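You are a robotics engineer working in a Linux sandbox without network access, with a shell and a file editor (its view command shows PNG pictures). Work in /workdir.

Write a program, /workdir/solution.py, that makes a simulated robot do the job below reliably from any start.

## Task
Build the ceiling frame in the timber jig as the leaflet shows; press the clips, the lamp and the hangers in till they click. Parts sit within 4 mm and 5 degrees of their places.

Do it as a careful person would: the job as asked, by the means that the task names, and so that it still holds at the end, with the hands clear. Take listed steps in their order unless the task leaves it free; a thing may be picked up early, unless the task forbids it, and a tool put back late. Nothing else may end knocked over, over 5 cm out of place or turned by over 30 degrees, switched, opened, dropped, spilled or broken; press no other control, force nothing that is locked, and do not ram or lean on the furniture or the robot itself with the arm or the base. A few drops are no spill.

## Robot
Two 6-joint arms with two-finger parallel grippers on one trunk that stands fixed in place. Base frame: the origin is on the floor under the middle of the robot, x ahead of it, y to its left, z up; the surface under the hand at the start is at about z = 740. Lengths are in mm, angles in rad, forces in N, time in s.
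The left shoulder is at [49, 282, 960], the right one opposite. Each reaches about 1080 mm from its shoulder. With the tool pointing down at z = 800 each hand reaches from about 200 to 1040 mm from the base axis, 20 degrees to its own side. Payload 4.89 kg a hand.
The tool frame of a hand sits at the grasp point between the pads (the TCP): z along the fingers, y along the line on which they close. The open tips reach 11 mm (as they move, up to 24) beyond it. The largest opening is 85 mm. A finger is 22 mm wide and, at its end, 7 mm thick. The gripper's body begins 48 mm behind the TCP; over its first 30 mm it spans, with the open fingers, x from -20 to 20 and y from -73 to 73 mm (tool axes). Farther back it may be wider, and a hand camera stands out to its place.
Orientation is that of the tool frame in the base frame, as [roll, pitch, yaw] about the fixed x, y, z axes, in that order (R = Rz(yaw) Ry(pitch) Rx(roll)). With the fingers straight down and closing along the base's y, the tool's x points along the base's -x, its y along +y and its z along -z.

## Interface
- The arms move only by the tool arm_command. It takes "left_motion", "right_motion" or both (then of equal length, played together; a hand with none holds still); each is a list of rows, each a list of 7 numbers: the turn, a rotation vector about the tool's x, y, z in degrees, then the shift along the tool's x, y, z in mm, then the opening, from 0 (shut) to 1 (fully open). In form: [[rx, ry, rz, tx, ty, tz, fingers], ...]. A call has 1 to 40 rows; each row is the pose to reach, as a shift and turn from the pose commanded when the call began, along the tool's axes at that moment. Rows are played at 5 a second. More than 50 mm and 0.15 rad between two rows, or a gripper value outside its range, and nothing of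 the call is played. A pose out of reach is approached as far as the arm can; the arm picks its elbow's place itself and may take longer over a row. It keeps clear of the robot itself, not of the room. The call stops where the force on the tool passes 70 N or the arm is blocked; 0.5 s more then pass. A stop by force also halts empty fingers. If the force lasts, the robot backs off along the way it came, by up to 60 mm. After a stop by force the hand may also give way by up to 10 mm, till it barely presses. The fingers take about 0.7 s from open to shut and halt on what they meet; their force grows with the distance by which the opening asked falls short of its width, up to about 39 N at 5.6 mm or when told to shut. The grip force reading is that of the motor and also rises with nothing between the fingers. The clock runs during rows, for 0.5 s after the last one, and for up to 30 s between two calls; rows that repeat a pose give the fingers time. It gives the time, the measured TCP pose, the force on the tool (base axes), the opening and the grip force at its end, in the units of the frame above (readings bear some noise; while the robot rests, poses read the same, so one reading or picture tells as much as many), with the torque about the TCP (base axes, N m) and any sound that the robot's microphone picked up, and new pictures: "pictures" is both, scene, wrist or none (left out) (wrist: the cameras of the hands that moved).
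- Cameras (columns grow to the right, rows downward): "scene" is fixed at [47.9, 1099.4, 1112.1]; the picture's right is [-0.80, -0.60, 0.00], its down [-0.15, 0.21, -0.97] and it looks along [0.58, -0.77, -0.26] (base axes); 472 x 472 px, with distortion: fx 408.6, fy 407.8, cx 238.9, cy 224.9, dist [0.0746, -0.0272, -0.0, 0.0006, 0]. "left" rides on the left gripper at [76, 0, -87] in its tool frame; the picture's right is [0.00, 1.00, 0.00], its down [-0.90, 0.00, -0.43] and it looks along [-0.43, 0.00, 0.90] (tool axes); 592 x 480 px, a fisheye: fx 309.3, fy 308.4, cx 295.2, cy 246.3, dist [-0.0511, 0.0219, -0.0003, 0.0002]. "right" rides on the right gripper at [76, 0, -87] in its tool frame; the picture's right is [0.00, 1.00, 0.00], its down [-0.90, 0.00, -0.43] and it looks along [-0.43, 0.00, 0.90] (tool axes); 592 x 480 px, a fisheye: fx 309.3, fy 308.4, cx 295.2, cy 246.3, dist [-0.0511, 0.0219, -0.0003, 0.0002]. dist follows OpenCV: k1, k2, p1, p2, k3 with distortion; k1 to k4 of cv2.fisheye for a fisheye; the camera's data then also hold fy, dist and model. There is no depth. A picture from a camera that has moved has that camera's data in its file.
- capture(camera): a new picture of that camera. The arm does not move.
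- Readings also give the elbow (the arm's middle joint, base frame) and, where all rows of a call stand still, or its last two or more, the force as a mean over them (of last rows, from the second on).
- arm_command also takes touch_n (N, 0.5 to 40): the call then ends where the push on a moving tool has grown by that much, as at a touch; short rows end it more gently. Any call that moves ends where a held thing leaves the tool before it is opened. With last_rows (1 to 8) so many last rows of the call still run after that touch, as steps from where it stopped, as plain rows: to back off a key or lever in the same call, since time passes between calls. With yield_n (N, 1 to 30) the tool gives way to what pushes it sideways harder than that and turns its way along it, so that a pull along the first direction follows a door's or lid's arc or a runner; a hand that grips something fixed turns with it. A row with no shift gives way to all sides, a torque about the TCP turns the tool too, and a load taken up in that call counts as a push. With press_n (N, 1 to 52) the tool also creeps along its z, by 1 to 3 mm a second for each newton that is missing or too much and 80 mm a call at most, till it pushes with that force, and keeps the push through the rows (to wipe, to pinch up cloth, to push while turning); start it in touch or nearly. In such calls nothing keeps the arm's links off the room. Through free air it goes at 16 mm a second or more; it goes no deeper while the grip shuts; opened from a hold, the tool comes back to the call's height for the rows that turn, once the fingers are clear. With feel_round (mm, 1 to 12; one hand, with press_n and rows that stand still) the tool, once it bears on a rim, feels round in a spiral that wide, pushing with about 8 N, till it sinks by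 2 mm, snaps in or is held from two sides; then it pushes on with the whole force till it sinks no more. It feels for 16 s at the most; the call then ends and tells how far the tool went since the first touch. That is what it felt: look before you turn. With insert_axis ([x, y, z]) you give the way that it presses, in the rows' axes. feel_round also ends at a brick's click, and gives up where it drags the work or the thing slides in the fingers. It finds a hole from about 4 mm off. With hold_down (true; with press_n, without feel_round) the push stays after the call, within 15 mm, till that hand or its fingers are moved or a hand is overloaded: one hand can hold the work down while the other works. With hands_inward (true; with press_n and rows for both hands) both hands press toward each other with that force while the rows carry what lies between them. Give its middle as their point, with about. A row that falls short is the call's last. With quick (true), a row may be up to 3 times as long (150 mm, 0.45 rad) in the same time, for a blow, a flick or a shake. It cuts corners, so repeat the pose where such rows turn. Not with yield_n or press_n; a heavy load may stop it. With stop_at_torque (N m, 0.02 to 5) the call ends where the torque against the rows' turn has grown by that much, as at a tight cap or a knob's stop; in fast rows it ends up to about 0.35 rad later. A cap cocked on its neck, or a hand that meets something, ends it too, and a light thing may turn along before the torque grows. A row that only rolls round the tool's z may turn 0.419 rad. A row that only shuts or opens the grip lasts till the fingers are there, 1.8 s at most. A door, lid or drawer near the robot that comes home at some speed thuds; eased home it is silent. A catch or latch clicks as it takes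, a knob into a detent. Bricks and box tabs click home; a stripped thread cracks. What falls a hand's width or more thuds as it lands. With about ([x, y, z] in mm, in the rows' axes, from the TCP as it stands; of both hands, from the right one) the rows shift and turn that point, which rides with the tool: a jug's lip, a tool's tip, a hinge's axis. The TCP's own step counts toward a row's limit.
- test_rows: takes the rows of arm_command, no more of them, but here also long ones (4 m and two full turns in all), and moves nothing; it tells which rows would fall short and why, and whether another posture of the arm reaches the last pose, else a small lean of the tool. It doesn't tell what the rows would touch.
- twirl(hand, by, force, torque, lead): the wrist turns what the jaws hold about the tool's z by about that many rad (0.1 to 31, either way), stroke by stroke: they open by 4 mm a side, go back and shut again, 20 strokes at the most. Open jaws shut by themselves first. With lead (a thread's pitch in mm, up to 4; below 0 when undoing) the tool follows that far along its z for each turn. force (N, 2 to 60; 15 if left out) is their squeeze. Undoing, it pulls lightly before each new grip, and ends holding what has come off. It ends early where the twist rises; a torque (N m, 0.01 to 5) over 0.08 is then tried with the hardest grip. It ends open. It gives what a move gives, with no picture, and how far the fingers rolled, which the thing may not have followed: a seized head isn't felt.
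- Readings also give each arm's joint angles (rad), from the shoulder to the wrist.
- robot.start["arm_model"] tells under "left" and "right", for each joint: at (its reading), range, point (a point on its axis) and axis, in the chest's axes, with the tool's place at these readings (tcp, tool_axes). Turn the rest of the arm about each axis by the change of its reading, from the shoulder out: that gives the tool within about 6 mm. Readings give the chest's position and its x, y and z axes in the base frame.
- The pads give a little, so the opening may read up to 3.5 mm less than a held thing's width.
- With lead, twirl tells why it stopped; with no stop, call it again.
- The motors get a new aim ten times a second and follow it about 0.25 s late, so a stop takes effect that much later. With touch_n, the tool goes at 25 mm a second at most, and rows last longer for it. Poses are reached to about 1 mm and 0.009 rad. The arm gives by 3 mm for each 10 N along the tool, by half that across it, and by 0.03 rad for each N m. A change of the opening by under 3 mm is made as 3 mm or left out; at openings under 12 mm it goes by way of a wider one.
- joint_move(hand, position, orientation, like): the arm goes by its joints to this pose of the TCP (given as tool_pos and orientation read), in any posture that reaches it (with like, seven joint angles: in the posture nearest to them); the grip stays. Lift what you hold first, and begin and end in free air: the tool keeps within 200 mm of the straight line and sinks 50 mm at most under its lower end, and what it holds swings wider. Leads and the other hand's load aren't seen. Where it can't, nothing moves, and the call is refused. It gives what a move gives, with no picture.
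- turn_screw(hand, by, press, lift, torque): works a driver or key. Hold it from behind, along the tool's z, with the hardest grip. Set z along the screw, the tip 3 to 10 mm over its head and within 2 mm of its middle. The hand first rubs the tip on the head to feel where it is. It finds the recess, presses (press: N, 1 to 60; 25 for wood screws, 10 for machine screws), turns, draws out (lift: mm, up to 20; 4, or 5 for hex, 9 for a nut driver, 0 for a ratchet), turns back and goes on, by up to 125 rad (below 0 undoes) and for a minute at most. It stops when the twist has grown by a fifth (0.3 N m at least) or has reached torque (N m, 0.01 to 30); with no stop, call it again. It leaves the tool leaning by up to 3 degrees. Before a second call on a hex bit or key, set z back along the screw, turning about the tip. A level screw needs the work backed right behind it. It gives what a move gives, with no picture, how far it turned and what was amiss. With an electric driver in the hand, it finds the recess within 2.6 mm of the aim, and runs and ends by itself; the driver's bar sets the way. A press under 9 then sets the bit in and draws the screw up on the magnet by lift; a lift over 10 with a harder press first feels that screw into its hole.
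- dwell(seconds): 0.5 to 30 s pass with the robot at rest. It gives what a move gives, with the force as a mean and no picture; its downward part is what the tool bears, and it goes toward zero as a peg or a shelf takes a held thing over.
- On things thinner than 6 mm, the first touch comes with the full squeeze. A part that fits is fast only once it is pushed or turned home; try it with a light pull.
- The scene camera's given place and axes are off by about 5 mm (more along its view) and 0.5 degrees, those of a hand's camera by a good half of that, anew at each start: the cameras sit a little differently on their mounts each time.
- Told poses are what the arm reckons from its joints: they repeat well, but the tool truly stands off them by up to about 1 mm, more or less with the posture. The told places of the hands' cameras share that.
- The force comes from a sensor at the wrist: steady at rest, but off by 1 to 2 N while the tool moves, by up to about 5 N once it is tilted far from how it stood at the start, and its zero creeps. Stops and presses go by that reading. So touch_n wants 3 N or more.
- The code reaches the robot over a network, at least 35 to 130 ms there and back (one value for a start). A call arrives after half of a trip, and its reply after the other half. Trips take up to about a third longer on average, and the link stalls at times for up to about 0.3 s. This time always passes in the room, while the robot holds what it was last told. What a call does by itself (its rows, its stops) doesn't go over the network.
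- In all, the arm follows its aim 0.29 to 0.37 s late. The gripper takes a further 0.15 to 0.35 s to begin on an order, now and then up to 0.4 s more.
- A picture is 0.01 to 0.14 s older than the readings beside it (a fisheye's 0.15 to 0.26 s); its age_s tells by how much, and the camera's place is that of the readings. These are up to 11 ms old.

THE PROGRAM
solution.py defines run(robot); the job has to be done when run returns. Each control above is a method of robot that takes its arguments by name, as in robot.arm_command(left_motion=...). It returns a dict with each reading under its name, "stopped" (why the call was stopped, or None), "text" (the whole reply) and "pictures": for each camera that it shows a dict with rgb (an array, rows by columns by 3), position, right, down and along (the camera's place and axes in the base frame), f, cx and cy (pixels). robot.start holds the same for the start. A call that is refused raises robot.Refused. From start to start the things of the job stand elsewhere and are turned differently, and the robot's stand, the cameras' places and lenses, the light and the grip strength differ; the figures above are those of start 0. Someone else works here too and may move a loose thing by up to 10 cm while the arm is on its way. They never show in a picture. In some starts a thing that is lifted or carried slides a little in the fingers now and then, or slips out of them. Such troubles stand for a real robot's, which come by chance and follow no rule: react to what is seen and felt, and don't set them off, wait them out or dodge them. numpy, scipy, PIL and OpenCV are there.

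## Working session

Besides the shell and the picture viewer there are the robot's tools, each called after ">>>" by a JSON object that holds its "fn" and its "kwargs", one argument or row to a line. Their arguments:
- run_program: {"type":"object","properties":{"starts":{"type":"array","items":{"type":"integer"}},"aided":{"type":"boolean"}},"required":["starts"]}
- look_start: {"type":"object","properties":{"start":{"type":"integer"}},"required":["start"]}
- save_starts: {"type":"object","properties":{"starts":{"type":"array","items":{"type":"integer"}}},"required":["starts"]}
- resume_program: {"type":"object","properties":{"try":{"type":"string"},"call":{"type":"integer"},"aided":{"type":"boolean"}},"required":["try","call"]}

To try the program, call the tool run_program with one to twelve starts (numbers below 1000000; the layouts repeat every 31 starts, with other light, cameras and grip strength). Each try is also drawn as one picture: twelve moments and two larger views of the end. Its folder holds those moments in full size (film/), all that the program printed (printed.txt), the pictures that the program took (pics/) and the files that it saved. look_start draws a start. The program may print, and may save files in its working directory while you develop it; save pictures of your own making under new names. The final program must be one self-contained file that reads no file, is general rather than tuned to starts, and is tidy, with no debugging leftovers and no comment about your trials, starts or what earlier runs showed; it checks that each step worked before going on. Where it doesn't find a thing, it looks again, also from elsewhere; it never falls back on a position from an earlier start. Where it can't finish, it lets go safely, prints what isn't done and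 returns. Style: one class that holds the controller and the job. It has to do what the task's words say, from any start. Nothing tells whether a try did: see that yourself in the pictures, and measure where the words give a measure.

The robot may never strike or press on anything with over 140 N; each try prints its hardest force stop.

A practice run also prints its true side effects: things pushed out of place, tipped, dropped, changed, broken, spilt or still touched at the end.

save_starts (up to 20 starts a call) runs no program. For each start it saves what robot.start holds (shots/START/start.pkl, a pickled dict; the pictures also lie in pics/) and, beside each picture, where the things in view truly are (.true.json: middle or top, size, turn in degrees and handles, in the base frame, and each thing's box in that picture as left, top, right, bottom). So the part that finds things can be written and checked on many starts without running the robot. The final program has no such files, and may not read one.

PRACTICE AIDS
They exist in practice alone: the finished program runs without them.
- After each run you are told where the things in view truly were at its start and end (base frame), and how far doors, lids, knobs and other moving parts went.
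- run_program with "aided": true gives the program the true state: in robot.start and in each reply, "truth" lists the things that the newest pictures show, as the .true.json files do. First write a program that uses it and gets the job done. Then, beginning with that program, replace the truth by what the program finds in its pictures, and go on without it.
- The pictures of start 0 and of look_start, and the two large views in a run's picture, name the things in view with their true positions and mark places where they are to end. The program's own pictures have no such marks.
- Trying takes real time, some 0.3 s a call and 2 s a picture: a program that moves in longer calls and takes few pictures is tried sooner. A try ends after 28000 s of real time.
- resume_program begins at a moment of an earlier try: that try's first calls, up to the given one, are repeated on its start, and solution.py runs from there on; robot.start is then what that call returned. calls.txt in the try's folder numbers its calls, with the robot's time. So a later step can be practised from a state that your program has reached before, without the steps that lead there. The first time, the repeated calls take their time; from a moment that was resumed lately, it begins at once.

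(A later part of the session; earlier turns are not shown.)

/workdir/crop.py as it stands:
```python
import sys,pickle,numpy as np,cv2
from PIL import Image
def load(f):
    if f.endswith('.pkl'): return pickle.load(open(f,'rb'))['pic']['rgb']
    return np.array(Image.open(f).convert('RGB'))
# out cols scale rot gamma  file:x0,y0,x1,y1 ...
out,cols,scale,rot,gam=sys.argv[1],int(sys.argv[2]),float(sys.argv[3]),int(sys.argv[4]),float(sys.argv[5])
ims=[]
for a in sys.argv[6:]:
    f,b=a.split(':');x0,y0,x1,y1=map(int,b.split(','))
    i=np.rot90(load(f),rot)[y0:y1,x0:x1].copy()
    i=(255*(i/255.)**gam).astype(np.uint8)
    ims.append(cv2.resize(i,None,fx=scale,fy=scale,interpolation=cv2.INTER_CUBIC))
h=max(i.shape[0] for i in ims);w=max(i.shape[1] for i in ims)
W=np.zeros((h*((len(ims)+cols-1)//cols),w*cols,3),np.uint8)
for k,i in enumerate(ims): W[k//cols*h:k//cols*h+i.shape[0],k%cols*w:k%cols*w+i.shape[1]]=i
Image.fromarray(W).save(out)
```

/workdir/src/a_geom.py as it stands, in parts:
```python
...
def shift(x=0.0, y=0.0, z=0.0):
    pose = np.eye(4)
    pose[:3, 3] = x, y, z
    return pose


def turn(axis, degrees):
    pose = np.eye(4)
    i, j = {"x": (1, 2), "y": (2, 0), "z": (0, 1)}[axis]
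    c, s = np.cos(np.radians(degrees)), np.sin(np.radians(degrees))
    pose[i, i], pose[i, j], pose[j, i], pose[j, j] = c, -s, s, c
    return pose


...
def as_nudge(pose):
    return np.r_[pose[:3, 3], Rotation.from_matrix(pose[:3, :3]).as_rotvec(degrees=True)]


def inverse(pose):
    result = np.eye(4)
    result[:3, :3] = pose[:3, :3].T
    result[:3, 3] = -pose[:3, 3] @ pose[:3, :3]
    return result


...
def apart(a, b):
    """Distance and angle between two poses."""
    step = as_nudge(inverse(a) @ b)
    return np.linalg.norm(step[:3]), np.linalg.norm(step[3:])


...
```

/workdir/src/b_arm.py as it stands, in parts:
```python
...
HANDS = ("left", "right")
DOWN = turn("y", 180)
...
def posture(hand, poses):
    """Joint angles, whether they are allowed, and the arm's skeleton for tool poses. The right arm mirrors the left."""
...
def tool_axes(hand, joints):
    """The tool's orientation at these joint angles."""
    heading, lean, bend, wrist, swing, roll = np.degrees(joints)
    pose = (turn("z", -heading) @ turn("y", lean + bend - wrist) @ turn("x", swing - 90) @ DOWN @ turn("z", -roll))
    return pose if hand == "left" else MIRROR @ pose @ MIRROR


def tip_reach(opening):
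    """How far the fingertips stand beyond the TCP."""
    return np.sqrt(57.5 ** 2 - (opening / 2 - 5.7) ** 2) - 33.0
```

View /workdir/v/a.png

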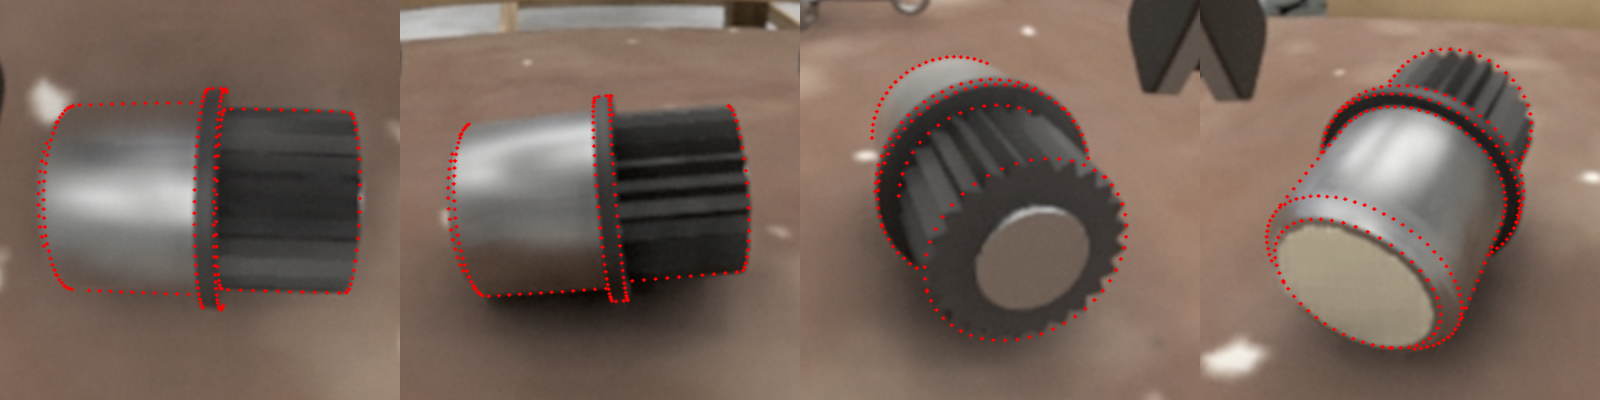

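```bash
cd /workdir; cat > exp.py <<'E'
exec(open('/workdir/src/a_geom.py').read()+open('/workdir/src/b_arm.py').read())
import pickle,re
np.set_printoptions(precision=1,suppress=True,linewidth=200)
class X:
    def __init__(s,r):
        s.r=r;s.last=r.start;s.aim={h:s.pose(h) for h in HANDS};s.g={h:85. for h in HANDS};s.n=0
    def pose(s,h):
        T=shift(*s.last[h+'_tool_pos']);T[:3,:3]=Rotation.from_euler('xyz',s.last[h+'_orientation']).as_matrix();return T
    def path(s,h,A,B,step=40):
        qa,qb=posture(h,A)[0][0],posture(h,B)[0][0]
        n=int(max(1,np.ceil(np.linalg.norm(A[:3,3]-B[:3,3])/step),np.ceil(np.abs(qb-qa)[[0,4,5]].sum()/.12+abs((qb-qa)@[0,1,1,-1,0,0])/.12) if apart(A,B)[1]>3 else 1))
        out=[]
        for k in range(1,n+1):
            T=tool_axes(h,qa+(qb-qa)*k/n) if apart(A,B)[1]>3 else B.copy();T[:3,3]=A[:3,3]+(B[:3,3]-A[:3,3])*k/n;out.append(T)
        out[-1]=B;return out
    def play(s,h,P,tag='',**k):
        for i in range(0,len(P),36):
            rows=[]
            for T in P[i:i+36]:
                d=as_nudge(inverse(s.aim[h])@T);rows.append([float(x) for x in np.r_[d[3:],d[:3],s.g[h]/85]])
            s.last=s.r.arm_command(**{h+'_motion':rows},**k)
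            s.aim[h]=s.pose(h) if s.last['stopped'] else P[i:i+36][-1]
        m=s.pose(h);ex={a:b for a,b in s.last.items() if not a.startswith(('left','right','chest')) and a not in('text','pictures','truth','stopped','time')}
        print(tag,h[0],m[:3,3],'err',m[:3,3]-P[-1][:3,3],'%.2f'%apart(m,P[-1])[1],s.last['stopped'] or '','F',s.last[h+'_ft_force'],s.last[h+'_torque'],'w',s.last[h+'_grip_width'],s.last[h+'_finger_force'],ex or '')
    def go(s,h,T,step=40,hold=0,tag='',**k): s.play(h,s.path(h,s.aim[h],T,step)+[T]*hold,tag,**k)
    def grip(s,h,w): s.g[h]=w;s.play(h,[s.aim[h]],'grip')
    def snap(s,h,name=''):
        r=s.r.capture(camera=h)
        pickle.dump(dict(pic=r['pictures'][h],tool=s.pose(h),w=s.last[h+'_grip_width'],truth=r.get('truth')),open(f'snap{s.n:03d}{name}.pkl','wb')); s.n+=1
        return r.get('truth')
def grasp(p,yaw,tilt,flip,w,beyond): return shift(*p)@turn('z',yaw)@turn('y',tilt)@DOWN@turn('z',flip)@shift(0,0,-(tip_reach(w)-beyond))
J=shift(585.5,101,740)@turn('z',-.04)
def job(x,h,name,P,G,Q,w,carry,press):
    print('==',name)
    up=lambda T,z:shift(0,0,z)@T
    at=lambda T,z:shift(0,0,z-T[2,3])@T
    x.go(h,at(x.aim[h],max(carry,x.aim[h][2,3])));x.g[h]=min(85,w+25)
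    x.go(h,at(P@G,carry));x.go(h,up(P@G,55),hold=2);x.snap(h,name+'_pre')
    x.go(h,P@G,15,touch_n=6,tag='down');x.grip(h,0);x.go(h,at(P@G,carry),25)
    x.go(h,at(Q@G,carry));x.go(h,up(Q@G,45),hold=2,tag='over');x.snap(h,name+'_over')
    x.go(h,up(Q@G,-3),5,touch_n=6,tag='touch')
    if press:
        for k in range(2):
            x.go(h,up(Q@G,-14),3,touch_n=press,tag='press')
            print([l for l in x.last['text'].split('\n') if not l.startswith(('left','right','chest'))])
    x.grip(h,min(85,w+12));x.go(h,up(Q@G,70),hold=2)
    t=x.snap(h,name+'_done');print([(a['name'],a['centre'],a['yaw'],a['tilt'],a['foot_top_z']) for a in t if np.linalg.norm(np.array(a['centre'][:2])-Q[:2,3])<30])
E
cat > solution.py <<'E'
import sys
sys.path.insert(0,'/workdir')
from exp import *
def run(robot):
    x=X(robot);h='left'
    T=shift(600,300,950)@DOWN;x.go(h,T,hold=2);x.go(h,T,hold=2)
    for d in (.5,1,2,-.5,-1,-2,5): T=shift(d,0,d)@T;x.go(h,T,hold=1,tag=str(d))
    x.go('right',shift(500,-450,950)@DOWN)
    cg=lambda f:grasp((0,0,15),0,0,f,60,10)
    job(x,h,'long',shift(570,414,740)@turn('z',1),cg(0),J@shift(70,0,12)@turn('z',90),60,860,0)
    job(x,h,'long',shift(884,568,740)@turn('z',109),cg(0),J@shift(-70,0,12)@turn('z',90),60,860,0)
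    job(x,h,'blue',shift(616,589,740)@turn('z',-44),cg(0),J@shift(0,75,39),60,860,0)
    x.go(h,shift(500,450,950)@DOWN);h='right'
    job(x,h,'blue',shift(583,-120,740)@turn('z',-3),cg(0),J@shift(0,-75,39),60,860,0)
    g=grasp((0,0,29),-90,0,0,65,10)
    for p,y,q in (((430,-210),179,(70,75)),((447,-391),167,(-70,75)),((519,-254),110,(70,-75)),((625,-390),84,(-70,-75))):
        job(x,h,'clip',shift(*p,740)@turn('z',y),g,J@shift(*q,27.5)@turn('z',90),65,880,20)
    job(x,h,'bracket',shift(652,-261,740)@turn('z',99),grasp((0,0,20),0,0,0,56,6),J@shift(0,0,29)@turn('z',90),56,880,0)
E
```

```text
(no output)
```

>>> {"fn": "run_program", "kwargs": {
  "starts": [0],
  "aided": true
}}

```text
start 0: the program ran to its end; ended at 249 s after 145 calls; force stops 0; side effects: none; picture: runs/006_start0/film.png
truly, at the start (base frame, mm): long channel middle [884.0, 568.0, 753.0], turned 109.0 degrees; blue-ended channel middle [616.0, 589.0, 753.0], turned 136.0 degrees; long channel middle [570.0, 414.0, 753.0], turned 1.0 degrees; blue-ended channel middle [583.0, -120.0, 753.0], turned 177.0 degrees; lamp bracket middle [652.0, -261.0, 753.0], turned 99.0 degrees; cross clip middle [430.0, -210.0, 760.0], turned -1.0 degrees; cross clip middle [447.0, -391.0, 760.0], turned 167.0 degrees; ceiling hanger middle [605.0, 326.0, 756.0], turned -15.0 degrees; cross clip middle [519.0, -254.0, 760.0], turned -70.0 degrees; cross clip middle [625.0, -390.0, 760.0], turned 84.0 degrees; ceiling hanger middle [812.0, -113.0, 756.0], turned -12.0 degrees; spot lamp middle [795.0, -327.0, 767.0], turned 83.0 degrees; leaflet middle [873.0, 173.0, 873.0], turned -89.0 degrees
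truly, at the end (base frame, mm): long channel middle [617.0, 234.0, 780.0], turned 105.0 degrees; blue-ended channel middle [585.0, 175.0, 798.0], turned 180.0 degrees; long channel middle [572.0, 394.0, 753.0], turned 2.0 degrees; blue-ended channel middle [585.0, 25.0, 765.0], turned 180.0 degrees; lamp bracket middle [623.0, -167.0, 753.0], turned 101.0 degrees; cross clip middle [653.0, 175.0, 812.0], turned -89.0 degrees; cross clip middle [521.0, 175.0, 778.0], turned 90.0 degrees; ceiling hanger middle [605.0, 317.0, 756.0], turned -92.0 degrees; cross clip middle [657.0, 26.0, 772.0], turned -90.0 degrees; cross clip middle [516.0, 26.0, 772.0], turned 90.0 degrees; ceiling hanger middle [813.0, -113.0, 756.0], turned -22.0 degrees; spot lamp middle [807.0, -329.0, 766.0], turned 9.0 degrees; leaflet middle [888.0, 8.0, 789.0], turned -76.0 degrees
r [ 624.3 -389.8  884.7] err [-0.7  0.2  4.7] 0.54  F [0.1, -0.1, 0.2] [0.03, 0.03, -0.01] w 85.2 0.0 
 r [ 624.1 -389.8  836.6] err [-0.9  0.2  4.7] 0.78  F [0.4, -0.8, 0.3] [0.12, 0.06, 0.0] w 85.2 0.1 
down r [ 623.7 -390.5  781.5] err [-1.3 -0.5  4.6] 0.78  F [0.7, 0.0, 0.9] [0.03, 0.11, 0.0] w 85.2 0.0 
grip r [ 623.6 -390.5  781.6] err [-1.4 -0.5  4.7] 0.74  F [0.4, 0.1, 0.8] [0.02, 0.06, -0.01] w 66.4 38.5 
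 r [ 624.2 -389.3  884.7] err [-0.8  0.7  4.7] 0.78  F [0.4, -0.3, -0.9] [0.06, 0.06, 0.0] w 66.4 37.8 
 r [515.1  26.7 881.8] err [-0.3  0.7  1.8] 0.85  F [0.5, -0.5, -0.6] [0.1, 0.07, -0.01] w 66.4 38.4 
over r [514.3  26.5 851. ] err [-1.1  0.5  1.6] 0.73  F [0.4, 0.0, -0.4] [0.01, 0.09, -0.01] w 66.4 38.6 
touch r [514.7  26.6 802.5] err [-0.7  0.6  1.1] 0.74  F [0.5, -0.2, -0.3] [0.04, 0.06, -0.01] w 66.4 37.4 
press r [514.4  26.5 793.9] err [-1.   0.5  3.5] 0.73  F [0.0, -1.2, 4.9] [0.08, 0.08, 0.0] w 66.4 38.7 
['time: 219.7']
press r [514.4  26.5 793.9] err [-1.   0.5  3.5] 0.73  F [-0.7, -1.3, 5.0] [0.08, 0.04, 0.0] w 66.4 38.2 
['time: 220.6']
grip r [514.4  26.5 793.9] err [-1.   0.5  3.5] 0.74  F [0.8, -0.2, 0.4] [0.05, 0.12, 0.01] w 77.6 0.0 
 r [515.   26.9 876.4] err [-0.4  0.9  2. ] 0.74  F [0.7, -0.5, -0.6] [0.1, 0.13, -0.02] w 77.6 0.1 
[('cross clip', [516.0, 26.0, 772.0], 90.0, 0, [752.0, 793.0])]
== bracket
 r [514.8  27.  881.6] err [-0.6  1.   1.6] 0.74  F [0.4, -0.5, -0.6] [0.08, 0.07, -0.02] w 77.6 0.0 
 r [ 651.3 -260.9  883.5] err [-0.7  0.1  3.5] 0.57  F [0.3, 0.1, -0.3] [-0.01, 0.06, 0.0] w 81.6 0.1 
 r [ 651.2 -261.4  832.4] err [-0.8 -0.4  3.4] 0.57  F [0.7, 0.0, 0.2] [0.02, 0.09, 0.02] w 81.6 0.2 
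down r [ 651.  -261.5  777.6] err [-1.  -0.5  3.6] 0.57  F [0.4, -0.5, -0.2] [0.08, 0.06, 0.0] w 81.6 0.1 
grip r [ 651.  -261.5  777.7] err [-1.  -0.5  3.7] 0.57  F [0.6, -0.6, 0.3] [0.1, 0.08, 0.0] w 0.0 28.5 
 r [ 651.3 -260.3  883.5] err [-0.7  0.7  3.5] 0.64  F [0.2, -0.4, -0.8] [0.09, 0.03, -0.02] w 0.0 29.2 
 r [584.4 101.9 880.6] err [-1.1  0.9  0.6] 0.59  F [0.8, -0.7, 0.1] [0.13, 0.12, 0.0] w 0.0 28.3 
over r [584.8 101.6 848.4] err [-0.7  0.6  0.4] 0.69  F [0.7, -0.5, 0.4] [0.09, 0.08, 0.0] w 0.0 28.6 
touch r [584.6 100.5 800.5] err [-0.9 -0.5  0.5] 0.69  F [0.5, -0.1, 0.4] [0.04, 0.06, 0.01] w 0.0 28.1 
grip r [584.5 100.6 800.4] err [-1.  -0.4  0.4] 0.69  F [0.8, -0.6, 0.2] [0.12, 0.1, 0.01] w 68.0 0.1 
 r [585.1 101.6 874.1] err [-0.4  0.6  1.1] 0.69  F [0.6, -0.6, -0.6] [0.11, 0.11, -0.01] w 68.0 0.0 
[]
```

```bash
cd /workdir; head -62 runs/006_start0/printed.txt | cut -c1-170
```

```text
 l [599.7 299.8 950.3] err [-0.3 -0.2  0.3] 0.05  F [0.3, 0.0, 0.3] [0.0, 0.04, 0.01] w 85.2 0.0 
 l [599.8 299.8 950.3] err [-0.2 -0.2  0.3] 0.05  F [0.3, -0.2, 0.2] [0.03, 0.05, 0.01] w 85.2 0.0 
0.5 l [600.6 300.5 950.4] err [ 0.1  0.5 -0.1] 0.05  F [0.4, -0.2, 0.1] [0.03, 0.06, 0.02] w 85.2 0.1 
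1 l [601.2 299.7 951.5] err [-0.3 -0.3  0. ] 0.05  F [0.0, -0.1, -0.1] [0.01, 0.01, 0.03] w 85.2 0.2 
2 l [603.5 300.1 953.4] err [ 0.   0.1 -0.1] 0.05  F [-0.3, 0.0, -0.1] [0.0, -0.04, 0.0] w 85.2 0.1 
-0.5 l [603.5 300.1 953.5] err [0.5 0.1 0.5] 0.05  F [-0.1, 0.1, -0.2] [-0.02, -0.01, 0.0] w 85.2 0.0 
-1 l [602.  300.2 952.3] err [0.  0.2 0.3] 0.05  F [-0.3, -0.1, -0.1] [0.01, -0.05, 0.02] w 85.2 0.1 
-2 l [599.8 300.2 950.1] err [-0.2  0.2  0.1] 0.05  F [0.1, -0.2, 0.2] [0.02, 0.01, 0.02] w 85.2 0.0 
5 l [604.8 300.  955.2] err [-0.2  0.   0.2] 0.05  F [0.0, -0.1, -0.2] [0.0, 0.0, 0.01] w 85.2 0.2 
 r [ 499.7 -449.6  949.7] err [-0.3  0.4 -0.3] 0.25  F [0.1, -0.1, -0.2] [0.03, 0.05, 0.0] w 85.2 0.1 
== long
 l [604.8 300.1 955.2] err [-0.2  0.1  0.2] 0.05  F [0.0, -0.1, 0.0] [0.0, 0.0, 0.0] w 85.2 0.0 
 l [569.7 414.  860.3] err [-0.3  0.   0.3] 0.21  F [0.0, -0.3, 0.1] [0.05, 0.0, 0.02] w 85.2 0.0 
 l [570.1 413.9 819.1] err [ 0.1 -0.1 -0. ] 0.03  F [0.0, -0.3, 0.3] [0.05, 0.01, 0.01] w 85.2 0.1 
down l [569.7 413.8 782.5] err [-0.3 -0.2 18.4] 0.21 stopped in row 4 (left hand): the force on the tool changed by as much as was asked; the commanded pose now lies on t
grip l [572.2 416.6 790.6] err [2.5 2.8 8.1] 0.85  F [0.0, 6.3, 19.3] [0.22, 0.03, 0.02] w 0.0 28.3 
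 l [570.4 414.1 860. ] err [0.4 0.1 0. ] 0.18  F [0.2, -0.4, -0.1] [0.05, 0.01, 0.0] w 0.0 28.9 
 l [655.6 101.  858.9] err [ 0.1  0.  -1.1] 0.44  F [0.2, -0.1, -0.1] [0.0, 0.02, 0.0] w 0.0 28.8 
over l [655.6 101.  820.3] err [ 0.1  0.  -0.8] 0.46  F [0.0, -0.1, 0.3] [0.02, 0.01, 0.0] w 0.0 28.4 
touch l [656.  101.  776.1] err [0.5 0.  3. ] 0.46 stopped in row 10 (left hand): the force on the tool changed by as much as was asked; the commanded pose now lies on th
grip l [655.9 101.  776. ] err [-0.1  0.  -0.1] 0.35  F [0.2, -0.3, -0.1] [0.04, 0.0, 0.01] w 72.0 0.0 
 l [654.7 101.3 846.2] err [-0.8  0.3  0.1] 0.50  F [0.1, -0.3, -0.4] [0.03, 0.0, -0.01] w 72.0 0.1 
[]
== long
 l [654.6 101.5 859.7] err [-0.9  0.5 -0.3] 0.53  F [0.1, -0.2, -0.5] [0.03, -0.01, 0.0] w 72.0 0.1 
 l [880.9 569.5 860.4] err [-3.1  1.5  0.4] 0.47  F [0.0, -0.2, -0.5] [0.02, -0.04, 0.0] w 84.8 0.0 
 l [880.9 569.6 820.1] err [-3.1  1.6  1. ] 0.52  F [0.1, -0.2, 0.2] [0.04, 0.0, 0.03] w 84.8 0.0 
down l [881.  569.4 764.4] err [-3.   1.4  0.3] 0.52  F [0.1, 0.0, 0.2] [-0.01, 0.02, 0.01] w 84.8 0.1 
grip l [881.  569.4 764.8] err [-3.   1.4  0.7] 0.52  F [0.3, 0.0, 0.2] [-0.15, -0.01, 0.02] w 60.0 38.0 
 l [880.8 569.3 860. ] err [-3.2  1.3  0. ] 0.52  F [0.2, -0.2, -1.6] [0.02, 0.03, -0.01] w 60.0 38.3 
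 l [600.  210.  859.8] err [ 84.5 109.   -0.2] 4.86 stopped in row 12 (left hand): the held thing left the tool; the commanded pose is now the measured one F [0.3, -0.3, 
over l [515.8 100.7 820.8] err [ 0.3 -0.3 -0.3] 0.26  F [0.1, 0.1, 0.0] [-0.02, 0.04, -0.01] w 0.0 24.9 
touch l [515.5 100.8 776. ] err [-0.  -0.2  2.9] 0.17 stopped in row 10 (left hand): the force on the tool changed by as much as was asked; the commanded pose now lies on
grip l [515.6 100.9 775.9] err [ 0.1  0.1 -0.1] 0.00  F [0.0, -0.4, 0.3] [0.04, 0.0, 0.01] w 72.0 0.0 
 l [515.6 100.9 846.1] err [ 0.1 -0.1 -0. ] 0.32  F [0.0, -0.1, 0.0] [0.01, 0.0, 0.0] w 72.0 0.0 
[]
== blue
 l [515.7 101.6 859.7] err [ 0.2  0.6 -0.3] 0.32  F [0.1, 0.1, -0.7] [-0.02, 0.01, 0.01] w 72.0 0.0 
 l [615.4 589.7 858.1] err [-0.6  0.7 -1.9] 0.37  F [0.0, -0.6, -0.2] [0.07, 0.01, 0.01] w 84.8 0.0 
 l [615.3 589.5 817.6] err [-0.7  0.5 -1.5] 0.30  F [0.3, -0.3, 0.1] [0.05, 0.03, 0.0] w 84.8 0.0 
down l [615.3 589.2 762.7] err [-0.7  0.2 -1.4] 0.30  F [0.1, -0.4, 0.2] [0.05, 0.02, 0.03] w 84.8 0.1 
grip l [615.4 589.2 762.8] err [-0.6  0.2 -1.3] 0.36  F [0.2, -0.2, 0.1] [0.01, 0.0, 0.04] w 60.0 38.5 
 l [615.  589.5 858.4] err [-1.   0.5 -1.6] 0.30  F [0.2, -0.2, -1.7] [0.04, 0.03, -0.01] w 60.0 38.6 
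 l [585.5 175.9 859.5] err [-0.1 -0.1 -0.5] 0.34  F [0.3, -0.2, -1.4] [0.04, 0.04, 0.01] w 60.0 38.9 
over l [585.7 176.3 847.2] err [ 0.1  0.3 -0.9] 0.45  F [0.2, -0.2, -1.5] [0.04, 0.04, 0.02] w 60.0 38.6 
touch l [586.  176.1 813.3] err [ 0.4  0.1 13.2] 0.45 stopped in row 9 (left hand): the force on the tool changed by as much as was asked; the commanded pose now lies on 
grip l [586.1 176.1 813.4] err [0.1 0.  0.1] 0.53  F [0.2, -0.2, 0.1] [0.05, 0.04, 0.02] w 72.4 0.2 
 l [585.3 176.  872.8] err [-0.3  0.  -0.3] 0.24  F [0.1, -0.4, -0.4] [0.07, 0.02, 0.0] w 72.4 0.0 
[('blue-ended channel', [584.0, 175.0, 799.0], 180.0, 10, [766.0, 833.0])]
 l [499.2 448.9 951.3] err [-0.8 -1.1  1.3] 0.25  F [0.2, -0.5, 0.0] [0.09, 0.04, 0.03] w 72.4 0.1 
== blue
 r [ 499.7 -449.6  949.7] err [-0.3  0.4 -0.3] 0.12  F [0.0, 0.5, -0.3] [-0.05, 0.0, 0.01] w 85.2 0.0 
 r [ 582.3 -119.   860. ] err [-0.7  1.   0. ] 0.28  F [0.8, -0.7, -0.3] [0.11, 0.09, 0.0] w 85.2 0.0 
 r [ 582.9 -119.4  818.8] err [-0.1  0.6 -0.3] 0.21  F [0.8, 0.1, 0.7] [-0.02, 0.12, 0.01] w 85.2 0.0 
down r [ 583.1 -119.2  764.9] err [0.1 0.8 0.8] 0.43  F [0.2, 0.1, 2.6] [0.06, 0.01, 0.03] w 85.2 0.2 
grip r [ 582.6 -119.6  764.4] err [-0.4  0.4  0.3] 0.15  F [1.8, 1.0, 0.7] [-0.04, 0.09, 0.02] w 60.0 38.5 
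 r [ 582.8 -119.4  860.3] err [-0.2  0.6  0.3] 0.09  F [0.6, -0.4, -2.3] [0.04, 0.2, -0.03] w 60.0 38.4 
 r [585.5  25.7 860. ] err [ 0.1 -0.3  0. ] 0.13  F [0.5, -0.8, -1.4] [0.13, 0.08, 0.0] w 60.0 38.1 
over r [585.2  26.3 847.6] err [-0.2  0.3 -0.5] 0.13  F [0.7, -0.6, -0.9] [0.12, 0.1, -0.01] w 60.0 38.3 
touch r [585.4  25.9 799.8] err [-0.  -0.1 -0.3] 0.20  F [0.4, -1.0, -0.8] [0.05, 0.06, -0.07] w 60.0 39.0 
grip r [585.4  25.9 799.7] err [-0.  -0.1 -0.4] 0.20  F [0.2, -0.1, 0.4] [0.04, 0.04, 0.01] w 72.4 0.0 
 r [585.2  26.  872.6] err [-0.2 -0.  -0.5] 0.20  F [0.4, -0.4, 0.2] [0.07, 0.07, -0.01] w 72.4 0.1 
```

View /workdir/runs/006_start0/film.png

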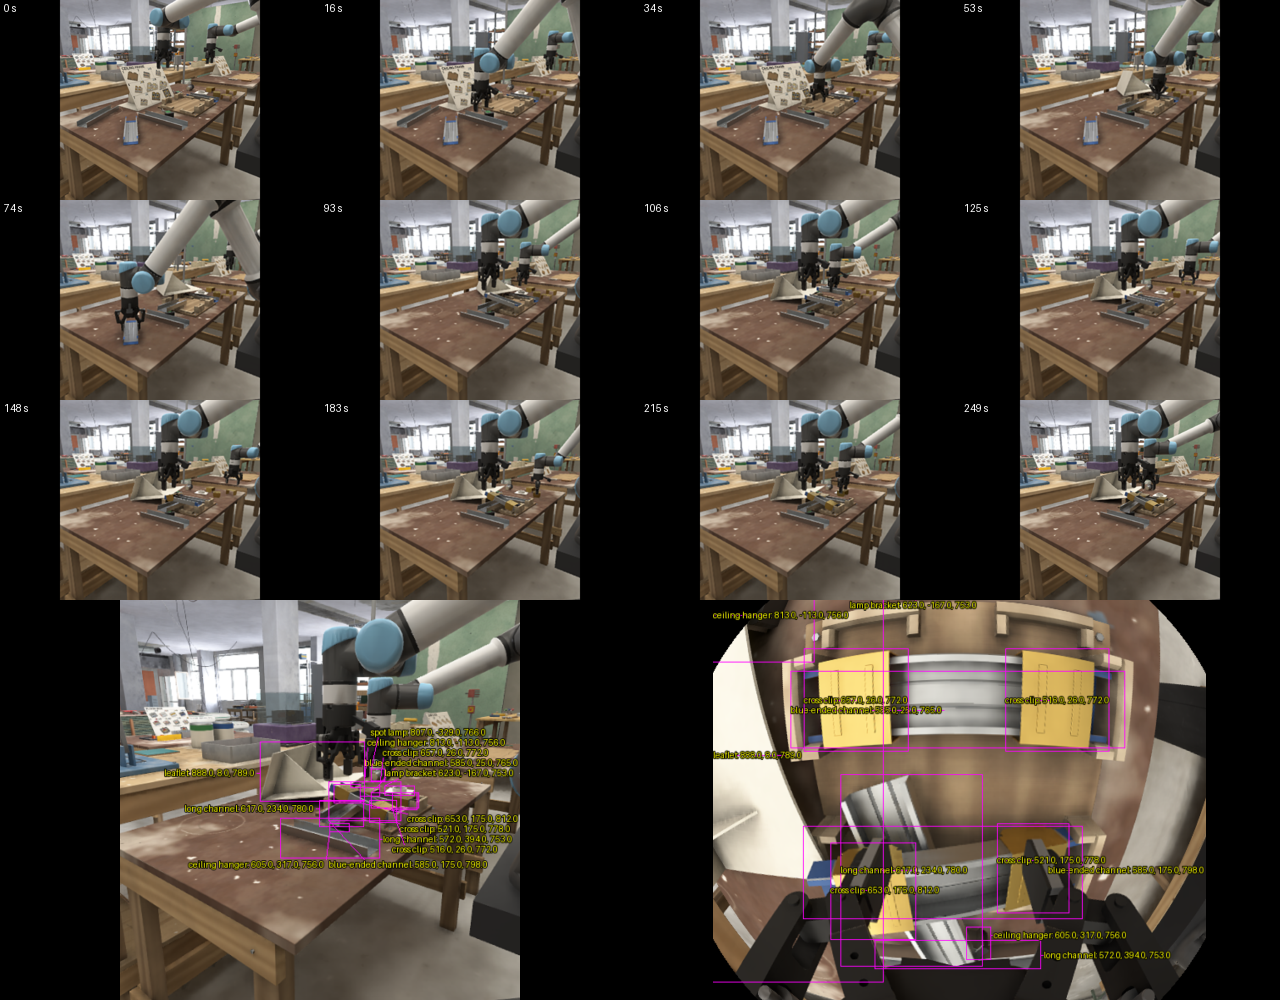

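```bash
cd /workdir; grep -E "stopped" runs/006_start0/printed.txt | cut -d' ' -f9- | sed 's/ F .*//' | cut -c1-260 | sort | uniq | sed -n '1p;$p'; grep -v "^ [lr] \|^over\|^down\|^grip\|^touch" runs/006_start0/printed.txt | sed -n '14,40p' | cut -c1-330
cat > solution.py <<'E'
import sys
sys.path.insert(0,'/workdir')
from exp import *
def run(robot):
    x=X(robot);out=[]
    for h in HANDS: out.append(dict(pic=robot.start['pictures'][h],tool=x.pose(h),hand=h,w=85.))
    for L,R,t in (((580,200),(580,-420),0),((580,560),(580,-80),0),((820,560),(820,-80),0),((820,300),(820,-400),0)):
        P={h:x.path(h,x.pose(h),shift(*p,1060)@turn('y',-t)@DOWN) for h,p in zip(HANDS,(L,R))}
        n=max(map(len,P.values()))+2;k={}
        for h in HANDS:
            rows=[]
            for T in P[h]+[P[h][-1]]*(n-len(P[h])):
                d=as_nudge(inverse(x.pose(h))@T);rows.append([float(v) for v in np.r_[d[3:],d[:3],1]])
            k[h+'_motion']=rows
        x.last=robot.arm_command(pictures='wrist',**k)
        for h in HANDS: out.append(dict(pic=x.last['pictures'][h],tool=x.pose(h),hand=h,w=85.))
        if x.last['stopped']: print(x.last['stopped'])
    pickle.dump(out,open('survey.pkl','wb'))
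E
python3 crop.py v/a.png 3 1 2 .8 $(ls runs/006_start0/snap*bracket_pre.pkl runs/006_start0/snap000*.pkl runs/006_start0/snap*clip_over.pkl | sed -n '1p;4p;6p' | sed 's/$/:0,0,592,480/')
```

```text
 -0.2  2.9] 0.17 stopped in row 10 (left hand): the force on the tool changed by as much as was asked; the commanded pose now lies on the row's line, as far along as the tool got
the force on the tool changed by as much as was asked; the commanded pose now lies on the row's line, as far along as the tool got"]
== blue
[('blue-ended channel', [585.0, 25.0, 765.0], -180.0, 0, [752.0, 779.0])]
== clip
press r [657.4 176.3 825.2] err [ 1.8  0.3 34.8] 0.40 stopped in row 7 (right hand): the force on the tool changed by as much as was asked; the commanded pose now lies on the row's line, as far along as the tool got F [0.1, -0.8, 1.8] [0.14, 0.08, 0.04] w 66.4 38.9 {'stopped in row 7 (right hand)': "the force on the tool changed
['time: 135.2', "stopped in row 7 (right hand): the force on the tool changed by as much as was asked; the commanded pose now lies on the row's line, as far along as the tool got"]
press r [657.4 176.7 823.8] err [ 1.8  0.7 33.4] 0.36 stopped in row 6 (right hand): the force on the tool changed by as much as was asked; the commanded pose now lies on the row's line, as far along as the tool got F [1.4, -0.5, 1.2] [0.19, 0.05, 0.0] w 66.4 38.8 {'stopped in row 6 (right hand)': "the force on the tool changed 
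['time: 137.0', "stopped in row 6 (right hand): the force on the tool changed by as much as was asked; the commanded pose now lies on the row's line, as far along as the tool got"]
[('cross clip', [659.0, 175.0, 807.0], -89.0, 15, [778.0, 835.0])]
== clip
press r [514.8 175.2 809.9] err [-0.8 -0.8 19.5] 0.16 stopped in row 12 (right hand): the force on the tool changed by as much as was asked; the commanded pose now lies on the row's line, as far along as the tool got F [1.1, -1.9, -0.1] [0.13, 0.08, -0.02] w 66.4 38.1 {'stopped in row 12 (right hand)': "the force on the tool cha
['time: 167.8', "stopped in row 12 (right hand): the force on the tool changed by as much as was asked; the commanded pose now lies on the row's line, as far along as the tool got"]
press r [515.5 176.6 799.5] err [-0.1  0.6  9.1] 0.48  F [-1.8, -2.0, 17.6] [0.04, -0.17, -0.08] w 66.4 38.9 
['time: 169.9']
[('cross clip', [520.0, 175.0, 778.0], 91.0, 16, [750.0, 806.0])]
== clip
press r [654.8  26.2 793.4] err [-0.6  0.2  3. ] 0.63  F [-0.9, -1.8, 6.0] [0.19, 0.18, 0.06] w 66.4 38.9 
['time: 194.8']
press r [654.8  26.3 793.4] err [-0.6  0.3  3. ] 0.63  F [-0.4, -1.5, 5.5] [0.17, 0.21, 0.05] w 66.4 38.7 
['time: 195.7']
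[('cross clip', [657.0, 26.0, 772.0], -90.0, 0, [752.0, 793.0])]
== clip
press r [514.4  26.5 793.9] err [-1.   0.5  3.5] 0.73  F [0.0, -1.2, 4.9] [0.08, 0.08, 0.0] w 66.4 38.7 
['time: 219.7']
press r [514.4  26.5 793.9] err [-1.   0.5  3.5] 0.73  F [-0.7, -1.3, 5.0] [0.08, 0.04, 0.0] w 66.4 38.2 
['time: 220.6']
[('cross clip', [516.0, 26.0, 772.0], 90.0, 0, [752.0, 793.0])]
== bracket
```

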